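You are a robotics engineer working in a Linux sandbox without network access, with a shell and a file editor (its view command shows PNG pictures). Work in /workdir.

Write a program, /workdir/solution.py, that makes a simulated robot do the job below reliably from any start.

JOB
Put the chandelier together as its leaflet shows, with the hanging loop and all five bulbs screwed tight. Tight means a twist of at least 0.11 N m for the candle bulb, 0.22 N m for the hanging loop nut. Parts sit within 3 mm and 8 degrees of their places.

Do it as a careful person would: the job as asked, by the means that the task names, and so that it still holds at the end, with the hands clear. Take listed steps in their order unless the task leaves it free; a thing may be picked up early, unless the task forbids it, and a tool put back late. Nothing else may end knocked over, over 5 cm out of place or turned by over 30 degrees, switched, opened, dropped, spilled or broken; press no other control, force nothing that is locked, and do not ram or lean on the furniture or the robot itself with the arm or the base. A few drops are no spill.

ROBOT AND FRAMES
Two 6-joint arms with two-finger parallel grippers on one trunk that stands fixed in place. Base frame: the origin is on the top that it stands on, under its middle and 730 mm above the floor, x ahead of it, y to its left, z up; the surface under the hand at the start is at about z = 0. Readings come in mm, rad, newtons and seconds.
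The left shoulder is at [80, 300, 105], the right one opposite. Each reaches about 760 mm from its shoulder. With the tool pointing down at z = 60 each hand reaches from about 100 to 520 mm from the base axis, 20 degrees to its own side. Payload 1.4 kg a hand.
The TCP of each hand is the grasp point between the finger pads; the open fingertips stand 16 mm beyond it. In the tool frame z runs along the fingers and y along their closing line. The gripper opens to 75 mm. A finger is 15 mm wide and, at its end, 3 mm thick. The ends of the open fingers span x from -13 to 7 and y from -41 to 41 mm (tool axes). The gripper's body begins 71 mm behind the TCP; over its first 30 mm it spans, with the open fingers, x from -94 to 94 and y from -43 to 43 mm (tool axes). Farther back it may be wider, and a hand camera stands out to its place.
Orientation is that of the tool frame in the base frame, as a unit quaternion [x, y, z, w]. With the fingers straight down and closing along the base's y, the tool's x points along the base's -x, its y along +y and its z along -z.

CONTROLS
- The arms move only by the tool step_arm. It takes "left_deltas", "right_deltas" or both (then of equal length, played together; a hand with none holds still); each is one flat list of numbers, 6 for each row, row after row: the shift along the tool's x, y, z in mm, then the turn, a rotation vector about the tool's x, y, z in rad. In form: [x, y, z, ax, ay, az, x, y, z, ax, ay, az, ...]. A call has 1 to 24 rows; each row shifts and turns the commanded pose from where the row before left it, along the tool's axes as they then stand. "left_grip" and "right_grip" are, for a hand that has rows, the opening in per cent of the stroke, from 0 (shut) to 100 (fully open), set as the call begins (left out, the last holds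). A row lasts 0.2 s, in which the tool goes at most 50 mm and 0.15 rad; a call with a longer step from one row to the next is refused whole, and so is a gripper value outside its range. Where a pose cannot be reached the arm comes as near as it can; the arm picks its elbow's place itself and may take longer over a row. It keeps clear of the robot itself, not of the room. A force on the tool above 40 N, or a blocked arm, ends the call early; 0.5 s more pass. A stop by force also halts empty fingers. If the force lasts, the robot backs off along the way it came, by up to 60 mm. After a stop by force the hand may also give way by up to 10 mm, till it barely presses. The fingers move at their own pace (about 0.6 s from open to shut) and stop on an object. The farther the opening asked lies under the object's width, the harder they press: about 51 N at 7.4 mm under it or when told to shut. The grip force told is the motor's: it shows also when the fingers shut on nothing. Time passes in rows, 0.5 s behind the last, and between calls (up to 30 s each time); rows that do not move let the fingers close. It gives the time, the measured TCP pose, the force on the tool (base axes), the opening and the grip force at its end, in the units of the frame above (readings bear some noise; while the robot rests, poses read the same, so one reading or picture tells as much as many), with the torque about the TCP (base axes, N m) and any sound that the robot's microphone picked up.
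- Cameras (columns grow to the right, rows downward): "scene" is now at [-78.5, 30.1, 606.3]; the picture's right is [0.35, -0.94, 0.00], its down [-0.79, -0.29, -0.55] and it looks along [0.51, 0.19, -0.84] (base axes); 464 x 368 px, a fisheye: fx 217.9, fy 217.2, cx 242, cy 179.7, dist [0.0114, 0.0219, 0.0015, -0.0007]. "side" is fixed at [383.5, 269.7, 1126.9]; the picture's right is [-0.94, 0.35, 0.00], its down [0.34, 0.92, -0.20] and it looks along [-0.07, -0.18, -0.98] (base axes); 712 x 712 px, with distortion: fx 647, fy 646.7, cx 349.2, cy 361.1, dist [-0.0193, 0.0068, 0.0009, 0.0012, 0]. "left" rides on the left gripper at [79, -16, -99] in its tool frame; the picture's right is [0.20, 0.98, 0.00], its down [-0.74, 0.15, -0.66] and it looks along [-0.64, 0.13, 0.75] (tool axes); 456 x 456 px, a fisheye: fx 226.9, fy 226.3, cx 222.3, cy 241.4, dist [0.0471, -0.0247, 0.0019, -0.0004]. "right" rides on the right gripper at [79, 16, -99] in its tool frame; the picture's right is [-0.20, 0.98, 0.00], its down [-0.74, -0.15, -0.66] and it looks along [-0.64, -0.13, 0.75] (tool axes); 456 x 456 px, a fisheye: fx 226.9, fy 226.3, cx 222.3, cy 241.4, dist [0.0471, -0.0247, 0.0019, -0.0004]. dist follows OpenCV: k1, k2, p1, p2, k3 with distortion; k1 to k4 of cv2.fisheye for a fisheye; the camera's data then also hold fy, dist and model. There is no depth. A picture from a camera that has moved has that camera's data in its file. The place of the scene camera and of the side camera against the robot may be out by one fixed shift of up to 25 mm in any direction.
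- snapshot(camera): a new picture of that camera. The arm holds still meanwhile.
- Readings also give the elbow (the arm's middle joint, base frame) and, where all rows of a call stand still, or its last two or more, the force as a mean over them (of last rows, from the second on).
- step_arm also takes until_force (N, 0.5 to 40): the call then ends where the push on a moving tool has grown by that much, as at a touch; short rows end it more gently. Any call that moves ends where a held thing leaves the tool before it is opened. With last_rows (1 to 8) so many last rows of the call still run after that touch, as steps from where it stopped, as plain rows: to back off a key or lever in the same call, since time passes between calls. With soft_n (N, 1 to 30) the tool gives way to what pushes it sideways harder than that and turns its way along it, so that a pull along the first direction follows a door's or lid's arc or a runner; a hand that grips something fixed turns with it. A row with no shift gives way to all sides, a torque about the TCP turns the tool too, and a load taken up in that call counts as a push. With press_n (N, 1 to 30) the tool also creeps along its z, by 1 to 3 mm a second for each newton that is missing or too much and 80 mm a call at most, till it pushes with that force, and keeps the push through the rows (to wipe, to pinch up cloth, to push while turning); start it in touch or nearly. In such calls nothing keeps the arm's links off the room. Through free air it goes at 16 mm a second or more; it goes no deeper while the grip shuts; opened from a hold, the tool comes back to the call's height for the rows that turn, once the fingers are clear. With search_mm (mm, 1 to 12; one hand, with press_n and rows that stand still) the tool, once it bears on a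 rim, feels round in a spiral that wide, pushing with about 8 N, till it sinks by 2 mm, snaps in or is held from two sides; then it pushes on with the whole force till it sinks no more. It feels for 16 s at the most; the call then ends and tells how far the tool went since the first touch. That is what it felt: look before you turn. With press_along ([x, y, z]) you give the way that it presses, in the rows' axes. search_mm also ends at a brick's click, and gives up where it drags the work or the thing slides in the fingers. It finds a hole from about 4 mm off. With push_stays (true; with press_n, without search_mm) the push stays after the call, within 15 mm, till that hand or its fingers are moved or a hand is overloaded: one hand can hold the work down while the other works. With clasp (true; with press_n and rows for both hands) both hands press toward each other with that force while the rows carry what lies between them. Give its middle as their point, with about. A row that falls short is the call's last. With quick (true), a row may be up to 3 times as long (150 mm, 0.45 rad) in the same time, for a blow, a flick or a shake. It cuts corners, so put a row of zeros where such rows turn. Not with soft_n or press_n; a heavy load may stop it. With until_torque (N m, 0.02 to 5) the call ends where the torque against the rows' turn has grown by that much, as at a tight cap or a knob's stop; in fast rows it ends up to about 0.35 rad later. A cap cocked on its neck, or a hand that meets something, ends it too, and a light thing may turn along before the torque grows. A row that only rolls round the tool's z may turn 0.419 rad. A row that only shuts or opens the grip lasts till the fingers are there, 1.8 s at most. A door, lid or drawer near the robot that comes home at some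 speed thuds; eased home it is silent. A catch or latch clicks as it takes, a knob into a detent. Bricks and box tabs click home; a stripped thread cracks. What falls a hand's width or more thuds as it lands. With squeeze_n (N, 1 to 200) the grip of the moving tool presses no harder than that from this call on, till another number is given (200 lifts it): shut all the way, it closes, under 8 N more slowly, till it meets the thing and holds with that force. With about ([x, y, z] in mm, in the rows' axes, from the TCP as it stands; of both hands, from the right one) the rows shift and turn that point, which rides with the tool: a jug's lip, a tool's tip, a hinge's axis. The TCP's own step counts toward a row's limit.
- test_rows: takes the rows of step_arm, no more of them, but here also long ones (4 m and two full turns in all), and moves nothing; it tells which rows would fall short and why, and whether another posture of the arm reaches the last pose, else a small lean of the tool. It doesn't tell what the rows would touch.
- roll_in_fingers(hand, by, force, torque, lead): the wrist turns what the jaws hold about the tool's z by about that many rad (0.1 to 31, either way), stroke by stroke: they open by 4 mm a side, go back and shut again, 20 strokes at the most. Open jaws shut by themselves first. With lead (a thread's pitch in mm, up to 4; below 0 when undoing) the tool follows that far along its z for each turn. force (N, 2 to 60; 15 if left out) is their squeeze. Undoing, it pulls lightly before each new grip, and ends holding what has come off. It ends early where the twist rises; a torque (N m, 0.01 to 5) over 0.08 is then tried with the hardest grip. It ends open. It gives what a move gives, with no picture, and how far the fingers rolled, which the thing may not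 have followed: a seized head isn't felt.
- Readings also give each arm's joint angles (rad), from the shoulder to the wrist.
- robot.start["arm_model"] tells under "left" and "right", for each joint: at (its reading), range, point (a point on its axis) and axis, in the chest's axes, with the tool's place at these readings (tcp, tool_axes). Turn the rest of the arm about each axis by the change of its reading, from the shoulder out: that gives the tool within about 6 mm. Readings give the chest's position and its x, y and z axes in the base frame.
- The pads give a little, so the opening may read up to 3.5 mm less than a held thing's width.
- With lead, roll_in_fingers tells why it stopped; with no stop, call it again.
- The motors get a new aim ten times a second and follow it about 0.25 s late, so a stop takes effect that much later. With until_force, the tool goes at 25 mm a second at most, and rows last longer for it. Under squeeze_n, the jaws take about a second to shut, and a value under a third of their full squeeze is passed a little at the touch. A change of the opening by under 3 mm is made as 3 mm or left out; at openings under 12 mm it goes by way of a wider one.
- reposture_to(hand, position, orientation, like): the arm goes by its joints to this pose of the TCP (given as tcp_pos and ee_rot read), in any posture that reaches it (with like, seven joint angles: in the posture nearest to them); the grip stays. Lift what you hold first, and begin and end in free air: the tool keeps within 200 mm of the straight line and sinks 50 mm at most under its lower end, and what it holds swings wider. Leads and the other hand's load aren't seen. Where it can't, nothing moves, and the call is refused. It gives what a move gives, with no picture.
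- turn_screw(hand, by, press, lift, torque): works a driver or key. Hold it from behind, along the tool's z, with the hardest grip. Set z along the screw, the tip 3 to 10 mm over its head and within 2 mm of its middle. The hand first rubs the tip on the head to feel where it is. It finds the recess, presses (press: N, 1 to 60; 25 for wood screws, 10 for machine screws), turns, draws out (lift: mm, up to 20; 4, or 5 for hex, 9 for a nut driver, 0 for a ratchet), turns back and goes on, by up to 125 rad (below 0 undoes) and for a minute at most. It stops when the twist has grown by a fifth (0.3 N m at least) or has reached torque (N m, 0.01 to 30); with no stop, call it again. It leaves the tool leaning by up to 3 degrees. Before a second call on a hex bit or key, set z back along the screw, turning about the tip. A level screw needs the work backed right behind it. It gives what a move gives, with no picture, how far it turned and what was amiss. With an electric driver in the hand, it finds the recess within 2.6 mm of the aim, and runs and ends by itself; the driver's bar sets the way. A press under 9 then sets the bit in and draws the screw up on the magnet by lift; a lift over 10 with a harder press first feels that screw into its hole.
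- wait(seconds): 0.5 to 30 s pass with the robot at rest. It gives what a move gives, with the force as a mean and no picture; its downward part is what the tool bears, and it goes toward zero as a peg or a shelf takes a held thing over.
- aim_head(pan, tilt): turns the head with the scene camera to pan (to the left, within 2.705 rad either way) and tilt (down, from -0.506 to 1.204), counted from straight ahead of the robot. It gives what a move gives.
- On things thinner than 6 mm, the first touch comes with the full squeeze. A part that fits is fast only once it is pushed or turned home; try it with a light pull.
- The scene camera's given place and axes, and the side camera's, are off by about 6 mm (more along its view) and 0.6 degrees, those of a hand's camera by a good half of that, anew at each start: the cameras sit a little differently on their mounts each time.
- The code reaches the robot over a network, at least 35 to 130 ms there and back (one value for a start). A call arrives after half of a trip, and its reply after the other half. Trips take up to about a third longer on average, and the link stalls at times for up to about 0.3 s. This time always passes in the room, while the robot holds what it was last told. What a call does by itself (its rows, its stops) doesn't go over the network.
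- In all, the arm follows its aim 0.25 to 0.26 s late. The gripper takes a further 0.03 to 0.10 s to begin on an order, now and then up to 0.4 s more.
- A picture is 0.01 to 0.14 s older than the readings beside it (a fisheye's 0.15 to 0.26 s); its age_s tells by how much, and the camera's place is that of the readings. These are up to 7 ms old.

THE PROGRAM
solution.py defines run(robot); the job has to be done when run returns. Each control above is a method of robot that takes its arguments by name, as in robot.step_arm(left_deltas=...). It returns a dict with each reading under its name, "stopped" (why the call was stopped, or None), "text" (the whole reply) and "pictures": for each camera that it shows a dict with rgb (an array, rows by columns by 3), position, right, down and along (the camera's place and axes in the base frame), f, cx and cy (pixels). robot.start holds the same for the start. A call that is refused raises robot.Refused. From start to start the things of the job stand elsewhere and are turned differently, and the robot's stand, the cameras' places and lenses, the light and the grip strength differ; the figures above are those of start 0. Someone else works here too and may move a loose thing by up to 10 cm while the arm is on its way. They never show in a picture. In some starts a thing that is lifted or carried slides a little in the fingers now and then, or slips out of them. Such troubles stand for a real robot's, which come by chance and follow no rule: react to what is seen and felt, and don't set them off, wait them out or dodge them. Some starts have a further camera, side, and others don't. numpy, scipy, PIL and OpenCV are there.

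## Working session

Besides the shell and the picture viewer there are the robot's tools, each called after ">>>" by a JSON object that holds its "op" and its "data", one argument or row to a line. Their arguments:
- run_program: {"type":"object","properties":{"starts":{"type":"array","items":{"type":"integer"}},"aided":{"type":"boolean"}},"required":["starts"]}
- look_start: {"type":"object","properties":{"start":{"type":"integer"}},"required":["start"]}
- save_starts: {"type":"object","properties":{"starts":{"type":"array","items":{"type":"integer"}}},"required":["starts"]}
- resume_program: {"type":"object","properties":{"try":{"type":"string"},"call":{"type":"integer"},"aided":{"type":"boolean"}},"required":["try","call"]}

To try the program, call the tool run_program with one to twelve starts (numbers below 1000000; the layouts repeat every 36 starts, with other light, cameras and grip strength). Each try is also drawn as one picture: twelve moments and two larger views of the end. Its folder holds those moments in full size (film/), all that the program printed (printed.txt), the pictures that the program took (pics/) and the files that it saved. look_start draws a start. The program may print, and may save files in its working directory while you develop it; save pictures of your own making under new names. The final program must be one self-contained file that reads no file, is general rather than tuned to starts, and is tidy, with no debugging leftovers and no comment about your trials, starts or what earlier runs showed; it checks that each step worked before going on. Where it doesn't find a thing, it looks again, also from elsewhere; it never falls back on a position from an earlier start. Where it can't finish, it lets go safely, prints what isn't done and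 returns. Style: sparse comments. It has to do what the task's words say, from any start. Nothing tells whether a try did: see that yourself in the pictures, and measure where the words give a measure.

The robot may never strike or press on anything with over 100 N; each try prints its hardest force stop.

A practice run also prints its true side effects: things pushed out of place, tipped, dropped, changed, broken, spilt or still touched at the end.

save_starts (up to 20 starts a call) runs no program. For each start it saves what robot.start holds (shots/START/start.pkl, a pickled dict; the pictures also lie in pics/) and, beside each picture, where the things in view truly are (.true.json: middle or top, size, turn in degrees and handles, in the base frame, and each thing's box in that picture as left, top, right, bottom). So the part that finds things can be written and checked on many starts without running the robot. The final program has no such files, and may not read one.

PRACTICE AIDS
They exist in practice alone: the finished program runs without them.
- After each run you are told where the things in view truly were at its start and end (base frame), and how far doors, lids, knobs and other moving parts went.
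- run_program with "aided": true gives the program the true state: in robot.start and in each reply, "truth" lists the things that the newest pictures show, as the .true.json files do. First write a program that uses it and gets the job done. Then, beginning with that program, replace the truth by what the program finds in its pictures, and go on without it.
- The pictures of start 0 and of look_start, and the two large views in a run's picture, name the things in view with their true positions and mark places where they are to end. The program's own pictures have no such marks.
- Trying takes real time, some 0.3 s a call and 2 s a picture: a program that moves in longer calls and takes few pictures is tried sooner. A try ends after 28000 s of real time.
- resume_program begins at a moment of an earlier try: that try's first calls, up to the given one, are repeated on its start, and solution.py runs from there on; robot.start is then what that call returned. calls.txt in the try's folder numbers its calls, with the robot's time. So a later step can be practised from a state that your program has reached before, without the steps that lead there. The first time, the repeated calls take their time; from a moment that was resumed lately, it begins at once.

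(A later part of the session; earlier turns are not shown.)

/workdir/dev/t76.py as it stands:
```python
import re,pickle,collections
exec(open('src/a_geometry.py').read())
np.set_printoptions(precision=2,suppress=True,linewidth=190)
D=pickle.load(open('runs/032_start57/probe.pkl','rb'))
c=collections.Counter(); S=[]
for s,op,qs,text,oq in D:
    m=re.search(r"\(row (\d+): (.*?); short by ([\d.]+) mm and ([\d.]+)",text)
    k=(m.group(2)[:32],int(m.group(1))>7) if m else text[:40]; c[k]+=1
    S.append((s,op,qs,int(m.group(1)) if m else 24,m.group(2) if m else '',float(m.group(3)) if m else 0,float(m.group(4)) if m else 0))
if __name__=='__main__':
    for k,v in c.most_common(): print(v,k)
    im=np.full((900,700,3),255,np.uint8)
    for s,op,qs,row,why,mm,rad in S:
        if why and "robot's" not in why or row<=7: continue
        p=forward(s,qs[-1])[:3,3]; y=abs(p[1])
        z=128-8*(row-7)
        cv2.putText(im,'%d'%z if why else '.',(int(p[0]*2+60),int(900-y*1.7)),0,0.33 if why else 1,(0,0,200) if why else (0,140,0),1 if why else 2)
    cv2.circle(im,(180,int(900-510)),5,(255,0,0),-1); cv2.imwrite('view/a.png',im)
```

```bash
cd /workdir && cat src/j_hands.py
```

```text
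# ---------------------------------------------------------------- taking, placing and screwing

STANDOFF = 42.0
FINE = np.array([0.35, 0.35, 1.0, 0.012, 0.012, 0.1])
COARSE = np.array([0.7, 0.7, 0.7, 0.03, 0.03, 0.03])

# How far aside a part may be when it is let into its seat.
LEEWAY = {"cup": 0.5, "sleeve": 0.5, "loop": 0.6, "bulb": 1.2}

# A moment that the joints' friction alone doesn't give, in N m.
RESISTING = 0.28


class Hands(Bench):

    def slide(self, arm, tool, speed=15.0, free=True):
        """Takes the tool straight to a pose."""
        line = arm.line(tool)
        self.make_room(arm, line, 2)
        done = arm.move(line, speed, free)
        self.est.set()
        if not done:
            raise Stuck(arm.reply["stopped"] or "the arm fell short")

    def settle(self, part):
        """Stands a part exactly upright on the top under it if it nearly is. Tells whether it was."""
        points = apply(part.pose, SKINS[part.kind])
        over = on_board(self.board, points)
        ground = BOARD_TOP * over.any()
        if part.kind == "cup" and abs(points[:, 2].min() - ground - 8) < 3:
            ground += 8
        if abs(part.axis[2]) < 0.994 or over.any() != over.all() or abs(points[:, 2].min() - ground) > 4:
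            return False
        axis = UP * np.sign(part.axis[2])
        part.pose = moved(part, part.pose, np.r_[0, 0, 0, np.cross(part.axis, axis)])
        part.pose = shift(0, 0, ground - apply(part.pose, SKINS[part.kind])[:, 2].min()) @ part.pose
        return True

    def close_in(self, arm, goal):
        """Corrects the open hand's pose by sight for as long as that helps. goal() gives the pose."""
        last = np.inf
        for _ in range(4):
            self.look(arm)
            error = offset(arm.tool, goal())
            size = norm(error / COARSE)
            note("grasp error", error)
            if size < 2.2 or 4.5 > size > 0.85 * last or not arm.adjust(arm.tool[:3, 3], error, COARSE, False):
                break
            last = size
        if size > 12:
            raise Stuck("the fingers don't get to it")

    def approach(self, pick):
        """Brings the fingers to a part."""
        arm, part, est = pick.arm, pick.part, self.est
        part.pose = pick.pose
        est.follow(None)
        self.go(arm, shift(STANDOFF * pick.way_in) @ pick.pose @ pick.hold, pick.opening)
        est.follow(part, None, *(((2.5, 2.5, 0.5), 0.01) if self.settle(part) else (2.5, 0.1)))
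        for distance in (14, 0):
            if not self.look(arm) and distance:
                raise Stuck(f"the {part.kind} isn't where it was")
            note("take", distance, offset(pick.pose, part.pose))
            pick.pose = part.pose
            if distance and not pick.find_ways(self.things()):
                raise Stuck("no room to grip")
            self.slide(arm, shift(distance * pick.way_in) @ part.pose @ pick.hold, free=distance > 0)
        self.close_in(arm, lambda: part.pose @ pick.hold)

    def push(self, pick):
        arm, part = pick.arm, pick.part
        self.approach(pick)
        self.est.follow(None)
        self.slide(arm, shift(pick.push) @ arm.tool, 3, False)
        part.pose = shift(0.85 * pick.push) @ part.pose
        self.slide(arm, shift(-0.2 * pick.push) @ arm.tool, 8, False)
        self.let_go(arm, 1)
        self.take_stock(True)

    def take(self, pick):
        arm, part, est = pick.arm, pick.part, self.est
        self.approach(pick)
        arm.set_grip(0, GRIPS[part.kind].squeeze)
        note("width", arm.opening, pick.width)
        if abs(arm.opening - pick.width + 1) > 4:
            raise Stuck("the grip missed")
        self.loose.remove(part)
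        part.pose = shift(-arm.tool[:3, 1] * apply(inverse(arm.tool) @ part.pose, part.shape.centre)[1]) @ part.pose
        est.follow(part, arm.side, 1.0, 0.06)
        self.slide(arm, shift(STANDOFF * pick.way_up) @ arm.tool)
        self.check_hold(arm, [arm])
        note("in hand", untwist(inverse(pick.hold) @ inverse(part.pose) @ arm.tool))

    def holds(self, arm):
        return self.est.holder == arm.side and arm.opening > GRIPS[self.est.part.kind].widths.min() - 10

    def check_hold(self, arm, eyes, wary=False):
        """Looks at the held part, and finds it again if it has slid in the fingers. Tells whether it was made out."""
        part, views = self.est.part, [self.snap(eye) for eye in eyes]
        seen = [self.track(view) for view in views]
        if self.holds(arm) and (wary or min(view.share for view in views) < 0.33):
            things = self.things()
            score, found = best_fit(part.kind, slides(part, arm.tool), views, things)
            score *= bore_bonus(found, views, things) / bore_bonus(part, views, things)
            note("refind", [v.share for v in views], score_at(part, views, self.things()), score, untwist(inverse(arm.tool) @ found.pose @ inverse(part.pose) @ arm.tool))
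            if score > max(score_at(part, views, things) + 0.05, LIKELY):
                part.pose = found.pose
                self.est.follow(part, arm.side, 1.0, 0.05)
                seen = [self.track(view) for view in views]
        if not self.holds(arm):
            raise Stuck(f"the {part.kind} has slipped out")
        return any(seen)

    def let_go(self, arm, opening):
        """Opens the fingers and draws them back."""
        arm.set_grip(opening)
        way, _ = way_out(arm, arm.tool, self.things(), opening)
        self.slide(arm, shift(STANDOFF * way) @ arm.tool, 20)

    def watch(self, arm, target, tools):
        """Posts the other camera where it sees what this arm's own can't. Gives the arms that then see the target."""
        other = arm.other
        sight = target - (tools[0] @ arm.mount)[:3, 3]
        things = self.things() + [t for q in arm.joints(np.array(tools))[0] for t in arm.body(q, 8)]
        tool = vantage(other, target, unit(np.cross(UP, sight)), things + arm.body(margin=8))
        route = tool is not None and other.route(other.joints(tool)[0], self.things(other))
        if not route:
            self.park(other)
            return [arm]
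        if norm(offset(other.tool, tool)) > 1:
            other.move(route)
        note("watch", norm(target - (tool @ other.mount)[:3, 3]))
        return [other, arm]

    def misfit(self, goal):
        """The shift and turn that bring the followed part to a pose, apart from a turn about its axis."""
        part = self.est.part
        return np.r_[goal[:3, 3] - part.pose[:3, 3], np.cross(part.axis, goal[:3, 2])]

    def height(self, seat):
        return -self.misfit(seat.pose())[2]

    def bring(self, arm, goal, speed, free):
        """Takes the held part straight to a pose."""
        part = self.est.part
        self.slide(arm, nudged(part.pose, self.misfit(goal)) @ inverse(part.pose) @ arm.tool, speed, free)

    def enter(self, arm, eyes, seat):
        """Lines the held part up with the mouth of its seat and lets it in, unless it has swung in the fingers."""
        est, pushes, tries, dither = self.est, 0, 0, EYE
        for count in range(36):
            if not self.check_hold(arm, eyes, count % 10 == 0 and len(eyes) > 1) and seat.depth:
                if not self.check_hold(arm, eyes):
                    raise Stuck("it can't be made out in the fingers")
            error = self.misfit(dither @ seat.mouth)
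            height, aside, lean = -error[2], norm(error[:2]), norm(error[3:])
            note("enter", error[:3], error[3:5] * 1000, est.x[72:75])
            if lean > 0.17:
                self.slide(arm, shift(0, 0, max(15 - height, 0)) @ arm.tool)
                return False
            if not seat.depth:
                self.bring(arm, seat.pose(-1), 8, False)
                return True
            if height < (-1.3 if seat.kind == "bulb" else -2.3) and aside < 2.5:
                return True
            tries += height < 5
            lined_up = height < 5 and aside < LEEWAY.get(seat.kind, 0.9) + 0.05 * tries and lean < 0.035 + 0.004 * tries
            if pushes == 1 or lined_up and not pushes:
                pushes += 1
                self.bring(arm, dither @ seat.pose(seat.depth - 5.5), 8, False)
                est.doubt_part(0.5, 0.03)
                est.doubt(self.frame, 0.5)
                continue
            if pushes:
                pushes, tries, dither = 0, 0, shift(*RANDOM.normal(0, 0.3, 2), 0)
            if height > 12:
                self.bring(arm, seat.pose(seat.depth + 7), 15, True)
            else:
                goal = dither @ seat.pose(seat.depth + np.clip(height, 2, 3))
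                tries += 3 * (not arm.adjust(est.part.pose[:3, 3], self.misfit(goal), FINE, height > 1.5))
            est.doubt_part(0.05, 0.002)
            est.doubt(self.frame, 0.02)
        raise Stuck("it doesn't go in")

    def hover(self, arm, seat):
        """Carries the held part to above its seat. Gives the arms that watch and the height at which to let go."""
        hold = inverse(self.est.part.pose) @ arm.tool
        cost, release = (x[0] for x in seat_efforts(arm, seat, hold[None], arm.opening + 2, self.things()))
        k = cost.argmin()
        if cost[k] == np.inf:
            raise Stuck("it is held the wrong way")
        tools = [seat.pose(height) @ HEADINGS[k] @ hold for height in (seat.depth + 20, release[k])]
        note("put on", cost[k], "release", release[k])
        self.go(arm, tools[0])
        self.est.doubt_part(0.4, 0.02)
        return self.watch(arm, seat.mouth[:3, 3], tools) if seat.base is self.frame else [arm], release[k]

    def put_on(self, arm, seat):
        """Lowers the held part onto its seat; gives the arms that watch."""
        est = self.est
        for _ in range(3):
            eyes, release = self.hover(arm, seat)
            if self.enter(arm, eyes, seat):
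                break
        else:
            raise Stuck("it keeps swinging in the fingers")
        height = seat.depth
        while height > release + 4:
            height = max(release, height - 45)
            self.bring(arm, seat.pose(height), 10, False)
            est.doubt_part(0.5, 0.03)
            est.doubt(self.frame, 1.0)
            seen = [self.look(eye) for eye in eyes]
            note("lower", height, self.misfit(seat.pose(height)) * [1, 1, 1, 1e3, 1e3, 0], seen, est.x[72:75])
        return eyes

    def put_down(self, arm, rest):
        est, part = self.est, self.est.part
        self.put_on(arm, rest)
        est.follow(None)
        self.loose.append(part)
        self.let_go(arm, widened(arm.opening + 2, WIDE))
        est.follow(part, None, 2.5, 0.15)
        if not self.look(arm):
            raise Stuck(f"the {part.kind} has rolled away")
        note("put down", offset(rest.pose(), part.pose))
        est.follow(None)

    def mount(self, arm, seat):
        """Puts the held part on the frame and sees that it has come home."""
        est, part = self.est, self.est.part
        eyes = self.put_on(arm, seat)
        if seat.screwed:
            return self.screw(arm, seat)
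        self.fix(part, seat)
        self.let_go(arm, widened(arm.opening + 2, NARROW + 2))
        del est.mounted[part]
        est.doubt(self.frame, 1.0)
        est.follow(part, "frame", (0.6, 0.6, 1.5), 0.03)
        seen = [self.look(eye) for eye in eyes]
        note("seated", self.misfit(seat.pose()), seen)
        if not any(seen) or norm(self.misfit(seat.pose())[:3]) > 2.8:
            raise Stuck("it hasn't come home")
        self.fix(part, seat)

    def fix(self, part, seat):
        self.est.follow(None)
        self.est.mounted[part] = seat.local @ turn(2, seat.spin(part))
        self.est.set()

    def swings(self, arm, seat, tilts, headings):
        """Tool poses for turning the followed part."""
        return seat.pose(max(self.height(seat), 0)) @ turn(2, headings) @ hold_at(THREADS[seat.kind].grip, tilts)

    def best_swing(self, arm, seat):
        """The longest clockwise stroke that an arm has on the followed part: its angle, tilt and first heading."""
        tilts, headings = np.radians(np.arange(20, 76, 5)), np.arange(72) * np.pi / 36
        tools = self.swings(arm, seat, tilts[:, None], headings)
        cost = effort(arm, tools, self.things() + arm.other.body(self.parking(arm.other)), 52)
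        angles = swing_counts(cost < 4) * np.pi / 36
        if seat.kind == "loop":
            # The fingers have to meet either the nut or both sides of the ring.
            angles[abs(abs(tools[..., :3, 1] @ self.est.part.pose[:3, 0]) - 0.56) < 0.23] = 0
        i, j = np.unravel_index((angles - 0.12 * np.minimum(cost, 99) - 0.1 * abs(tilts[:, None] - 0.85)).argmax(), cost.shape)
        return angles[i, j], tilts[i], headings[j]

    def regrip(self, arm, seat, may_swap):
        """Takes a new hold for turning; gives the arm that has it."""
        est, opening = self.est, 54
        options = {a: self.best_swing(a, seat) for a in self.arms.values() if a is arm or may_swap}
        new = max(options, key=lambda a: options[a][0] * (1.35 if a is arm else 1))
        angle, tilt, heading = options[new]
        note("regrip", new.side, np.degrees(options[new]))
        if angle < 0.3:
            raise Stuck("no room to turn it")
        way = None
        if arm:
            arm.set_grip(opening)
            self.thread_on(seat, 0)
            now = inverse(seat.pose()) @ arm.tool
            first = np.arctan2(-now[2, 0], -now[2, 2]), heading - (heading - np.arctan2(-now[0, 1], now[1, 1]) + 1.5) % (2 * np.pi) + 1.5
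            way = self.swings(arm, seat, *np.linspace(first, (tilt, heading), 20).T)
        if new is arm and effort(arm, way[2:], self.things(arm), opening).max() < np.inf:
            arm.move(arm.joints(way)[0], 13)
        else:
            tool = self.swings(new, seat, tilt, heading)
            self.loose.append(est.part)
            try:
                if arm:
                    self.let_go(arm, opening)
                self.park(new.other)
                way, _ = way_out(new, tool, self.things(), opening)
                self.go(new, shift(STANDOFF * way) @ tool, opening)
            finally:
                self.loose.remove(est.part)
            for distance in (14, 0):
                self.look(new)
                self.slide(new, shift(distance * way) @ self.swings(new, seat, tilt, heading))
        est.doubt(self.frame, 0.5)
        self.close_in(new, lambda: self.swings(new, seat, tilt, heading))
        new.set_grip(0, self.squeeze(seat))
        note("width", new.opening)
        if new.opening < 15:
            raise Stuck(f"the {seat.kind} has come off")
        return new

    def squeeze(self, seat):
        return THREADS[seat.kind].squeeze if self.height(seat) < 3 else GRIPS[seat.kind].squeeze

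    def room_to_turn(self, arm, seat):
        axis, angles = seat.pose(), np.arange(1, 40) * 0.08
        cost = effort(arm, axis @ turn(2, -angles) @ inverse(axis) @ arm.tool, self.things(arm), arm.opening + 4)
        return 0.08 * np.argmax(np.r_[cost, 99] > 6)

    def thread_on(self, seat, turned):
        """Reckons where the followed part is on its thread after a turn."""
        part, thread, height = self.est.part, THREADS[seat.kind], self.height(seat)
        height = min(max(height - thread.lead * turned, min(height, 0)), thread.start)
        part.pose = seat.pose(height) @ turn(2, seat.spin(part) - turned)
        self.est.follow(part, "frame", (0.25, 0.25, 0.4), (0.012, 0.012, 0.15))

    def stroke(self, arm, seat, angle, speed, sink, steer=0, **options):
        """Turns the gripped part clockwise. Gives the moment read at the end, or None if it was stopped."""
        start, before, axis = arm.tool, self.frame.pose, seat.pose()
        share = np.linspace(0, 1, int(angle / 0.12) + 2)[1:]
        drift = np.outer(share, steer - THREADS[seat.kind].lead * angle * UP) - sink * UP
        tools = shift(drift) @ axis @ turn(2, -angle * share) @ inverse(axis) @ start
        done = arm.move(arm.joints(tools)[0], speed, False, **options)
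        turned = -offset(start, arm.tool)[5]
        self.thread_on(seat, turned)
        self.est.doubt(self.frame, 3.0)
        seen = self.look(arm)
        note("stroke", done, "%.0f/%.0f" % (np.degrees(turned), np.degrees(angle)), "height", self.height(seat), "dragged",
             -np.degrees(offset(before, self.frame.pose)[5]), seen, self.misfit(seat.pose())[:2], self.est.x[72:75], arm.reply[arm.side + "_moment"][2], arm.opening)
        return arm.reply[arm.side + "_moment"][2] if done else None

    def screw(self, arm, seat):
        """Turns the followed part home and tightens it. arm holds it, if any does."""
        est, thread = self.est, THREADS[seat.kind]
        self.thread_on(seat, 0)
        if arm:
            self.park(arm.other)
        if self.stand is None:
            self.stand = self.frame.pose
        first, total, moment, slips = self.height(seat), 0.0, 0.0, 0
        while slips < 3 and (moment or 0) < thread.tight:
            room = self.room_to_turn(arm, seat) if arm and arm.opening > 15 else 0
            if room < 0.25:
                arm = self.regrip(arm, seat, arm is None or total > 2.5)
                room = max(self.room_to_turn(arm, seat), 0.25)
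            height, counted, stood = self.height(seat), first - thread.lead * total, self.frame.pose
            if counted < height - 5:
                raise Stuck("the thread doesn't take")
            free = (np.clip(counted, height - 1.5, height) - thread.near) / thread.lead
            if free > 0.3 and moment is not None and moment < RESISTING:
                # The soft arm drags the frame about, so each stroke leans back toward where it stood.
                angle, strayed = min(room, free), offset(self.stand @ seat.local, seat.pose())[:3]
                steer = -strayed * angle / max(4, norm(strayed) / 2.5)
                moment = self.stroke(arm, seat, angle, 13, 0.5 if total else 1.5, steer, until_torque=0.45)
            else:
                if arm.squeeze < self.squeeze(seat):
                    arm.set_grip(0, self.squeeze(seat))
                angle = min(room, 0.16 if (moment or 0) > 0.2 else 0.33)
                moment = self.stroke(arm, seat, angle, 3, thread.press + 8 * slips)
                slips += (moment or 0) > RESISTING and offset(self.frame.pose, stood)[5] > 0.05
            total += angle
        if self.height(seat) > 2.8:
            raise Stuck("it jams on its thread")
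        self.fix(est.part, seat)
        self.let_go(arm, 54)
```

```bash
cd /workdir && cat src/k_plan.py src/l_job.py src/m_run.py; cat dev/mk.sh dev/r_a.py dev/hooks.py
```

```text
# ---------------------------------------------------------------- what to take next

EASY, DETOUR, CRAMPED = 4.5, 2.5, 7.0


class Planner:
    """Works out the next pick toward filling a seat."""

    def __init__(self, bench):
        self.bench, self.arms, self.things = bench, list(bench.arms.values()), bench.things()

    def without(self, part):
        return [t for t in self.things if t is not part]

    def rests(self, part, shun=None):
        """Free places to put a part down, in each way that it can rest."""
        board, things = self.bench.board, self.without(part)
        spots = np.mgrid[180:561:20, -500:501:20, :1].reshape(3, -1).T.astype(float)
        high = on_board(board, spots, -45)
        spots[high, 2] = BOARD_TOP
        spots = spots[high | ~on_board(board, spots, 55) & on_board(board, spots, (200, 0))]
        others = [t for t in things + [shun] * bool(shun) if t.kind != "slab"]
        room = np.min([t.distance(spots + h * UP) for t in others for h in (10, 60)], 0)
        room = np.minimum(room, 110) - 0.02 * norm(spots - part.centre, axis=1)
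        out = []
        for _ in range(8):
            spot = spots[room.argmax()]
            if room.max() < 50:
                break
            room[norm(spots - spot, axis=1) < 110] = 0
            for T, headings in attitudes(part.kind, part.axis[2] < -0.5):
                count = 12 if T[2, 2] < 0.5 else min(len(headings), 4)
                out += [Seat(part.kind, board, inverse(board.pose) @ shift(spot) @ R @ T)
                        for R in turn(2, np.arange(count) * (np.pi / 6 if count > 4 else np.pi / 4))]
        if part.kind == "bulb":
            holders = [Seat("bulb", board, shift(x, y, HOLDER_TOP - 11), 11) for x, y in PEGS[0][1]]
            out += [seat for seat in holders if all(t.distance(seat.pose(25)[:3, 3]) > 25 for t in self.bench.loose)]
        return out

    def taking(self, arm, kind, pose, things, onward):
        """The cost of each grip on a part at this pose, with what follows."""
        costs = [pick_efforts(arm, kind, T, things, onward < np.inf)[0].min(1) for T in flips(kind, pose)]
        return np.min(costs, 0) + onward

    def first_grips(self, part, things):
        return {arm: self.taking(arm, part.kind, part.pose, things, 0 * GRIPS[part.kind].costs) for arm in self.arms}

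    def relay(self, part, onwards=None, shun=None):
        """The best way to put a part down elsewhere, given what each grip will cost from there."""
        kind, things, grips = part.kind, self.without(part), GRIPS[part.kind]
        first, options = self.first_grips(part, self.things), []
        for rest in self.rests(part, shun) if min(map(min, first.values())) < np.inf else []:
            lying = things + [Thing(part.shape, rest.pose())]
            later = min(self.taking(arm, kind, rest.pose(), lying, onward).min()
                        for arm, onward in onwards.items()) if onwards else 0
            for arm, cost in first.items():
                if later + cost.min() < min((o[0] for o in options), default=np.inf) + 1:
                    placing = seat_efforts(arm, rest, grips.poses, grips.widths, things, cost[:, None] < np.inf)[0]
                    placing = placing.min(1) + later + 0.5 * (rest.local[2, 2] < 0.5)
                    options.append(((cost + placing).min(), arm, rest, placing))
        for cost, arm, rest, placing in sorted(options, key=lambda o: o[0])[:6]:
            if cost < np.inf and (pick := best_pick(arm, part, rest, self.things, placing)):
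                pick.cost += DETOUR
                return pick
        return None

    def blocker(self, part):
        """The neighbour that is most in the way of gripping a part, if any is."""
        gaps = {t: t.distance(apply(part.pose, SKINS[part.kind])).min() for t in self.bench.loose if t is not part}
        near = sorted((t for t in gaps if gaps[t] < 80), key=gaps.get)
        if self.hardship(part, near) > self.hardship(part) - 3:
            return None
        return min(near, key=lambda t: self.hardship(part, [t]))

    def shove(self, part):
        """The best way to push a part into the open with the shut fingers."""
        things, points, steps = self.without(part), apply(part.pose, SKINS[part.kind]), np.array([0, 8, 18, 30, 45])
        low, high, options = points[:, 2].min(), points[:, 2].max(), []
        walls = [t for t in things if t.kind != "slab" or low < BOARD_TOP / 2]
        leans = tool_pose((0, 0, 0), np.arange(12)[:, None] * np.pi / 6, np.radians([-40, -20, 0, 20, 40]))
        for way in HEADINGS[::2, :3, 0]:
            rooms = [min(t.distance(points + step * way).min() for t in walls) for step in steps]
            over = on_board(self.bench.board, points + steps[-1] * way)
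            if min(rooms) < min(rooms[0], 0) - 1 or rooms[-1] < 8 or over.any() != over.all():
                continue
            later = self.hardship(Thing(part.shape, shift(steps[-1] * way) @ part.pose, part.kind), [part])
            for height in (low + 6, min(high - 6, low + 20)):
                upper = points[points[:, 2] > height + 2] * [1, 1, 0]
                rel = upper - upper.mean(0)
                back = np.max(-rel @ way - norm(np.cross(rel, way), axis=1) ** 2 / 20) + 8
                tips = upper.mean(0) + height * UP + np.outer(1.15 * steps - back, way)
                tools = shift(tips)[:, None] @ leans.reshape(-1, 4, 4) @ shift(0, 0, -16)
                for arm in self.arms:
                    cost = effort(arm, tools[0], self.things, 0)
                    cost = (cost + effort(arm, tools, things, 0, cost < np.inf).max(0)) / 4 + later + (height - low) / 20
                    hold = inverse(part.pose) @ tools[0, cost.argmin()]
                    options.append(Pick(cost.min(), arm, part, part.pose, hold, 0, 0, None, tips[-1] - tips[0]))
        return next((p for p in sorted(options, key=lambda p: p.cost) if p.cost < np.inf and p.find_ways(self.things)), None)

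    def hardship(self, part, gone=()):
        """The cost of the easiest grip on a part."""
        return min(30, *map(min, self.first_grips(part, [t for t in self.things if t not in gone]).values()))

    def choose(self, seat, detours, scatter):
        """A pick for this seat; or, if that isn't easy, one that makes it easier. None if there is none."""
        parts, grips = [p for p in self.bench.loose if p.kind == seat.kind], GRIPS[seat.kind]
        onwards = {arm: seat_efforts(arm, seat, grips.poses, grips.widths, self.things)[0].min(1)
                   + RANDOM.uniform(0, scatter, len(grips.poses)) for arm in self.arms}
        easy = min(map(min, onwards.values())) + EASY
        if easy == np.inf:
            return None
        best = cheapest(best_pick(arm, part, seat, self.things, onwards[arm]) for arm in self.arms for part in parts)
        if best and (best.cost < easy or not detours):
            return best
        for part in sorted(parts, key=self.hardship):
            best = cheapest([best, self.relay(part, onwards)])
            if best and best.cost < easy + DETOUR:
                return best
        for part in [best.part] if best else parts:
            if (other := self.blocker(part)) and (pick := self.relay(other, shun=part)):
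                return pick if not best or pick.cost + 2 < best.cost else best
            if detours and self.hardship(part) > CRAMPED and (pick := self.shove(part)):
                return pick
        return best


# ---------------------------------------------------------------- the job

ATTEMPTS = 8
INSPECTED = (*COLUMN, "loop")


class Job(Hands):

    def seats(self):
        """The places of the parts, in the leaflet's order."""
        out, z = [], HUB_TOP
        for kind in INSPECTED:
            out.append(Seat(kind, self.frame, shift(0, 0, z), STEM_TOP - z))
            z += SKINS[kind][:, 2].max()
        spots = [apply(turn(2, k * 0.4 * np.pi), (ARM_SPAN, 0, 0)) for k in range(5)]
        spots.sort(key=lambda p: -apply(self.frame.pose, p)[0])
        for kind, z in (("cup", COLLAR_TOP), ("sleeve", COLLAR_TOP + 2.7), ("bulb", SOCKET_TOP - 11)):
            out += [Seat(kind, self.frame, shift(x, y, z), SOCKET_TOP - z) for x, y, _ in spots]
        return out

    def inspect(self, part):
        """Makes out from close by how a part lies."""
        views, others = self.close_ups(part.centre), self.things(without=part)
        if not views:
            return
        score, found = make_out(part, views, others)
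        note("inspect", part.kind, score, offset(part.pose, found.pose), np.degrees(np.arccos(found.axis[2])))
        if score < 0.22:
            self.loose.remove(part)
            raise Stuck(f"the {part.kind} isn't where it was")
        part.pose = found.pose

    def find_on(self, seat):
        """Looks whether a part is on its seat already, and if so follows it."""
        views = self.close_ups(apply(seat.pose(), SHAPES[seat.kind].centre))
        spins = turn(2, np.arange(4 if seat.kind == "loop" else 1) * np.pi / 4)
        poses = [seat.pose(height) @ R for height in np.arange(0, seat.depth, 7) for R in spins]
        score, part = best_fit(seat.kind, poses, views, self.things())
        note("find on", score, offset(seat.pose(), part.pose))
        if score > 0.22 + angle_between(part.axis, UP) and norm(offset(seat.pose(), part.pose)[:2]) < 4:
            self.est.follow(part, "frame", 0.5, 0.02)
            return part
        return None

    def free_hands(self):
        """Puts down what is held and takes both hands out of the way."""
        est = self.est
        for arm in self.arms.values():
            if self.holds(arm):
                self.set_aside(arm)
        est.follow(None)
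        for arm in self.arms.values():
            opening = max(arm.opening, min(arm.opening + 14, STROKE), 40)
            if arm.clearance(arm.posture, self.things(), opening)[0] < 20 or arm.grip == 0:
                self.let_go(arm, opening)
        for arm in self.arms.values():
            self.park(arm)

    def set_aside(self, arm):
        part = self.est.part
        hold, points = inverse(part.pose) @ arm.tool, apply(part.pose, SKINS[part.kind])
        if lift := next((h for h in range(0, 150, 10) if self.frame.distance(points + h * UP).min() > 5), 0):
            self.slide(arm, shift(0, 0, lift) @ arm.tool, 10, False)
        for gap in (0, 5, 12, 25):
            rests = [Seat(part.kind, self.board, shift(0, 0, gap) @ r.local, r.depth) for r in Planner(self).rests(part)]
            costs = [seat_efforts(arm, rest, hold[None], arm.opening + 2, self.things())[0].min() for rest in rests]
            if min(costs, default=np.inf) < np.inf:
                return self.put_down(arm, rests[np.argmin(costs + RANDOM.uniform(0, 1, len(costs)))])
        raise Stuck("no place to put it down")

    def leave(self):
        """Frees the hands; if that fails, lowers what is held as far as it goes and lets go there."""
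        try:
            self.free_hands()
        except Stuck:
            for arm in filter(self.holds, self.arms.values()):
                qs, room = arm.joints(shift(0, 0, -np.arange(0, 400, 4)) @ arm.tool)
                free = (room > 0) & (arm.clearance(qs, self.things(arm), cargo=self.cargo(arm)) > 2)
                arm.move(qs[:max(free.argmin(), 1)], 15, False)
            self.est.follow(None)
            for arm in self.arms.values():
                arm.set_grip(STROKE)
                self.park(arm)

    def next_pick(self, seat, detours, scatter):
        parts = [p for p in self.loose if p.kind == seat.kind]
        if not parts:
            raise Stuck(f"no {seat.kind} in sight")
        if seat.kind in INSPECTED:
            self.inspect(parts[0])
        for depth in (0, 3, 6):
            self.allow_touch(depth)
            if pick := Planner(self).choose(seat, detours, scatter):
                note("PICK", pick.part.kind, pick.arm.side, pick.cost, "direct" if pick.seat is seat else "relay" if pick.seat else "push", depth,
                     pick.part.centre, np.degrees(np.arctan2(-pick.hold[2, 0], -pick.hold[2, 2])))
                return pick
        raise Stuck("no way to grip it and put it on")

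    def fetch(self, seat, scatter=0):
        """Gets a part onto a seat, by way of other places if need be. Scatter varies the choice of grip."""
        for detours in (True, True, True, False, False):
            try:
                pick = self.next_pick(seat, detours, scatter)
                (self.take if pick.seat else self.push)(pick)
            finally:
                self.allow_touch(0)
            if pick.seat is seat:
                return self.mount(pick.arm, seat)
            if pick.seat:
                self.put_down(pick.arm, pick.seat)
        raise Stuck("no good grip")

    def fill(self, seat):
        """Tells whether the seat could be filled."""
        for attempt in range(ATTEMPTS):
            try:
                if attempt:
                    self.free_hands()
                    self.check_frame()
                    if part := self.find_on(seat):
                        self.finish(part, seat)
                        return True
                    self.take_stock(True)
                self.fetch(seat, np.clip(attempt - 1, 0, 2) * 2)
                return True
            except Stuck as trouble:
                print(f"{seat.kind}: {trouble}")
                note("TROUBLE", trouble)
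        return False

    def finish(self, part, seat):
        """Brings home a part that is on its seat already."""
        if seat.screwed:
            return self.screw(None, seat)
        if self.height(seat) > 2.8:
            self.est.follow(None)
            self.loose.append(part)
            return self.fetch(seat)
        self.fix(part, seat)


def run(robot):
    job = Job(robot)
    job.survey()
    seats = job.seats()
    while seats and job.fill(seats[0]):
        seats.pop(0)
    job.leave()
    if seats:
        print("Not done:", ", ".join(f"{count} x {kind}" for kind, count in Counter(s.kind for s in seats).items()))
    else:
        print("The chandelier is put together.")
#!/bin/sh
# dev build: source + hooks + the given run() file
cd /workdir && cat src/*.py dev/hooks.py dev/r_full.py "$1" > solution.py && python3 -m py_compile solution.py && rm -rf __pycache__
def run(robot):
    global ATTEMPTS; ATTEMPTS=4
    guarded(robot,lambda r: work(fresh(r)))
# development hooks: appended after the source
import pickle,io,time,os,sys
np.set_printoptions(precision=2,suppress=True,linewidth=170)
LOG=dict(calls=0,views=0,clock=0,t0=time.process_time())
def note(*a):
    def f(x):
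        if isinstance(x,(float,np.floating)): return '%.2f'%x
        if isinstance(x,tuple): return '('+' '.join(map(f,x))+')'
        return str(x)
    line=' '.join([f"[{LOG['calls']} {LOG['clock']:.0f}s]",*map(f,a)])
    with open('log.txt','a') as out: print(line,file=out)
    if a[0] in ('FAILED',): print(line,flush=True)
def _static():
    out={}
    def add(name,s):
        out[name]=s
        if isinstance(s,Group):
            for i,(m,_,_) in enumerate(s.members): add(f'{name}.{i}',m)
    for k,v in list(globals().items()):
        if isinstance(v,(Lathe,Tube,Block,Group)) and k.isupper(): add(k,v)
    for k,v in SHAPES.items(): add('S'+k,v)
    for k,v in FINGERS.items(): add(f'F{k}',v)
    return out
STATIC=_static(); IDS={id(v):k for k,v in STATIC.items()}
class _P(pickle.Pickler):
    def persistent_id(s,o):
        if isinstance(o,Proxy): return 'robot'
        if isinstance(o,type) and globals().get(o.__name__) is o and o.__module__==Thing.__module__: return 'C:'+o.__name__
        return IDS.get(id(o))
def dump(o,path):
    with open(path,'wb') as f: _P(f).dump(o)
def undump(path,robot=None):
    class U(pickle.Unpickler):
        def persistent_load(s,k): return robot if k=='robot' else globals()[k[2:]] if k.startswith('C:') else STATIC[k]
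    with open(path,'rb') as f: return U(f).load()
def slim(view):
    v=View.__new__(View); v.__dict__={k:x for k,x in view.__dict__.items() if k!='chances'}; return v
def start_no(): return int(os.getcwd().split('start')[-1].split('_')[0])
def record(bench,view,fit):
    if not LOG.get('save'): return
    est=bench.est; LOG['views']+=1; n=LOG['calls']
    v=slim(view); v.rgb=cv2.imencode('.png',view.rgb)[1]
    sup={k:fit.support(s) for k,s in (('frame',FRAME),('board',BOARD),('part',est.part.shape if est.part else HUB))}
    with open('views%03d.pkl'%(LOG['views']//80),'ab') as f: _P(f).dump(dict(n=n,view=v,part=est.part,frame=est.frame,mounted=list(est.mounted),loose=bench.loose,sup=sup,x=est.x))
class Proxy:
    def __init__(s,robot): s._r=robot; s.start=robot.start; s.Refused=robot.Refused
    def __getattr__(s,name):
        f=getattr(s._r,name)
        def call(**k):
            r=f(**k); LOG['calls']+=1; LOG['clock']=r.get('clock',LOG['clock'])
            if name!='snapshot':
                with open('texts.txt','a') as out: print(LOG['calls'],name,{a:b for a,b in k.items() if 'deltas' not in a},r.get('text'),file=out)
            if r.get('stopped'): note('STOPPED',name,r['stopped'])
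            for l in r.get('text','').splitlines():
                if name!='snapshot' and not l.startswith(('left_','right_','clock','chest','head')) and 'joints allow' not in l and not l.startswith('stop'): note('TEXT',l[:200])
            return r
        return call
def _key(r): return '%.1f %s'%(r['clock'],np.round(r['right_joint angles'][:2]+r['left_joint angles'][:2],2).tolist())
def checkpoint(job,label=''):
    for a in job.arms.values(): a.reply={k:v for k,v in a.reply.items() if k!='pictures'}
    dump(job,f"ck_{LOG['calls']}.pkl"); note('checkpoint',label,'cpu %.0f'%(time.process_time()-LOG['t0']))
def resume(robot,*options):
    """options: (run, call, clock); the one whose clock fits is taken"""
    run,call,_=min(options,key=lambda o:abs(o[2]-robot.start['clock'])); print('resumed',run,call,robot.start['clock'])
    LOG['calls']=call; b=undump(f'/workdir/runs/{run}/ck_{call}.pkl',robot)
    fixup(b,run)
    return b
def fixup(b,run):
    b.__dict__.setdefault('stand',None); b.__dict__.setdefault('guesses',[])
    for a in b.arms.values(): a.__dict__.setdefault('unsure',np.zeros(6,bool)); a.__dict__.setdefault('squeeze',200); a.__dict__.setdefault('shunned',[])
    b.arms['left'].other,b.arms['right'].other=b.arms['right'],b.arms['left']
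    if int(run[:3])<20:
        for p in b.loose:
            if p.kind=='loop': p.pose=p.pose@turn(2,-np.pi/2)
        for k,t in enumerate(b.est.jig): t.kind='peg' if k else 'slab'
    return b
_move=Arm.move
def _traced(self,postures,speed=40.0,free=True,**o):
    p0,a0,b0=self.posture,self.aim.copy(),self.band.copy(); n=LOG['calls']; r=_move(self,postures,speed,free,**o); g=np.array(postures[-1])
    e=offset(self.base@forward(self.side,g),self.tool); f=lambda x:' '.join('%5.0f'%v for v in x*1000)
    with open('moves.txt','a') as out: print('%4d %s v%2.0f %s| q %s | go %s | miss %s | lag %s | band %s | mm %s'%(LOG['calls'],self.side[0],speed,'F' if free else 'c',' '.join('%5.2f'%v for v in g),f(g-p0),f(self.posture-g),f(self.aim-self.q),' '.join('%2.0f'%v for v in b0*1000),e[:3].round(1)),self.reply.get(self.side+'_ft_force'),file=out)
    return r
Arm.move=_traced
```

```bash
cd /workdir && cat dev/r_e.py dev/t78.py; cat dev/r_full.py; grep -h "would meet" runs/030_start*/texts.txt | cut -c1-400 | head -20
```

```text
def run(robot):
    b=Job(robot); R=np.random.default_rng(1); out=[]; t0=time.time()
    for arm in b.arms.values():
        arm.move([arm.joints(shift(0,0,25)@arm.tool)[0],b.parking(arm),b.parking(arm,PARKED[1])])
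    for opening in (45,75,0):
        for arm in b.arms.values(): arm.set_grip(opening)
        n=0; t0=time.time()
        while n<(700 if opening==45 else 200) and time.time()-t0<(700 if opening==45 else 200):
            arm=b.arms[R.choice(['left','right'])]; s=arm.side; u=R.uniform()
            c=shoulder(s if u<0.6 else arm.other.side)*[1,1,0] if u<0.9 else np.zeros(3)
            for _ in range(300):
                r,a=R.uniform(80,220),R.uniform(-1.9,1.9)
                T=tool_pose(c+[r*np.cos(a),r*np.sin(a),0],R.uniform(0,6.28),R.uniform(0,1.0),R.uniform(0,6.28))
                P=shift(0,0,np.arange(128,-1,-8.0))@T; q,room=solve_joints(s,P)
                if room.min()>0.02: break
            else: continue
            qs=np.vstack([np.linspace(arm.aim,q[0],8)[:-1],q]); P=forward(s,qs)
            rows=np.concatenate([untwist(x) for x in inverse(P[:-1])@P[1:]]).tolist()
            try: text=robot.test_rows(**{s+'_deltas':rows})['text']
            except robot.Refused as e: text='refused '+str(e)
            out.append((s,opening,qs,text,arm.other.aim)); n+=1
    pickle.dump(out,open('probe.pkl','wb')); print(len(out))
import sys; sys.path.insert(0,'dev')
from sol import *
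import os; os.chdir('/workdir')
from t76 import S
from t77 import parts
import collections
from scipy.optimize import minimize
# per-pair margins with a logistic loss
X=[];Y=[];M=[]
for s,op,qs,row,why,mm,rad in S:
    if row<=8: continue
    for r in range(7,row): X.append(parts(s,op,qs[r])); Y.append(0); M.append((s,op,qs[r]))
    if "robot's" in why: X.append(parts(s,op,qs[row])); Y.append(1); M.append((s,op,qs[row]))
keys=[k for k in X[0]]; A=np.array([[x[k] for k in keys] for x in X]); Y=np.array(Y)
pickle.dump((keys,A,Y,M),open('/tmp/body.pkl','wb'))
w=np.where(Y,5,1)
def loss(m):
    d=A-m; e=np.exp(-(d-d.min(1,keepdims=True))/2); sm=d.min(1)-2*np.log(e.sum(1)); z=np.where(Y,sm,-sm)/4
    g=(w/(1+np.exp(-z))*np.where(Y,-1,1)/4)@(e/e.sum(1,keepdims=True))
    return (w*np.logaddexp(0,z)).sum(),g
m0=np.array([-80. if k[1]=='mast' else 10 for k in keys]); r=minimize(loss,m0,jac=True,method='L-BFGS-B'); d=A-r.x
for i,k in enumerate(keys):
    n=((d.argmin(1)==i)&(Y==1))
    if n.sum(): print(k,round(r.x[i]),n.sum(),np.percentile(d[n,i],[0,25,50,75,100]).round())
print(r.fun)
def work(b,first=0,only=None,limit=1e9):
    dead=set()
    for k,seat in enumerate(b.order):
        if k<first or only is not None and k not in only or (seat.kind in INSPECTED and 'column' in dead) or k>=10 and k%5 in dead: continue
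        if LOG['clock']>limit: break
        b.at=k; checkpoint(b,'SEAT %d %s'%(k,seat.kind))
        if not b.fill(seat):
            note('FAILED',k,seat.kind); dead.add('column' if seat.kind in INSPECTED else k%5)
            b.leave()
            if len(dead)>1: break
    b.leave(); checkpoint(b,'END')
def guarded(robot,f):
    import traceback
    robot=Proxy(robot); LOG['save']=True
    try: f(robot)
    except Exception:
        traceback.print_exc(file=sys.stdout,limit=-3); note('CRASH',traceback.format_exc())
def fresh(robot):
    b=Job(robot); b.survey(); b.order=b.seats(); note('found',{k:n for k in COUNTS if (n:=sum(p.kind==k for p in b.loose))!=COUNTS[k]}); return b
left hand out of reach, approached as far as the arm can: row 15 (row 15: the arm would meet the robot's body; short by 18.0 mm and 0.07 rad)
left hand out of reach, approached as far as the arm can: row 11 (row 11: the arm would meet the robot's body; short by 17.0 mm and 0.035 rad)
right hand out of reach, approached as far as the arm can: row 22 (row 22: the arm would meet the robot's body; short by 7.0 mm and 0.017 rad)
left hand out of reach, approached as far as the arm can: row 13 (row 13: the arm would meet the robot's body; short by 13.0 mm and 0.052 rad)
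right hand out of reach, approached as far as the arm can: row 3 (row 3: the arm would meet the robot's body; short by 4.0 mm and 0.035 rad)
left hand out of reach, approached as far as the arm can: row 2 (row 2: the arm would meet the other arm; short by 27.0 mm and 0.052 rad)
left hand out of reach, approached as far as the arm can: row 20 (row 20: the arm would meet the robot's body; short by 6.0 mm and 0.035 rad)
left hand out of reach, approached as far as the arm can: row 1 (row 1: the arm would meet the robot's body; short by 3.0 mm and 0.035 rad)
```

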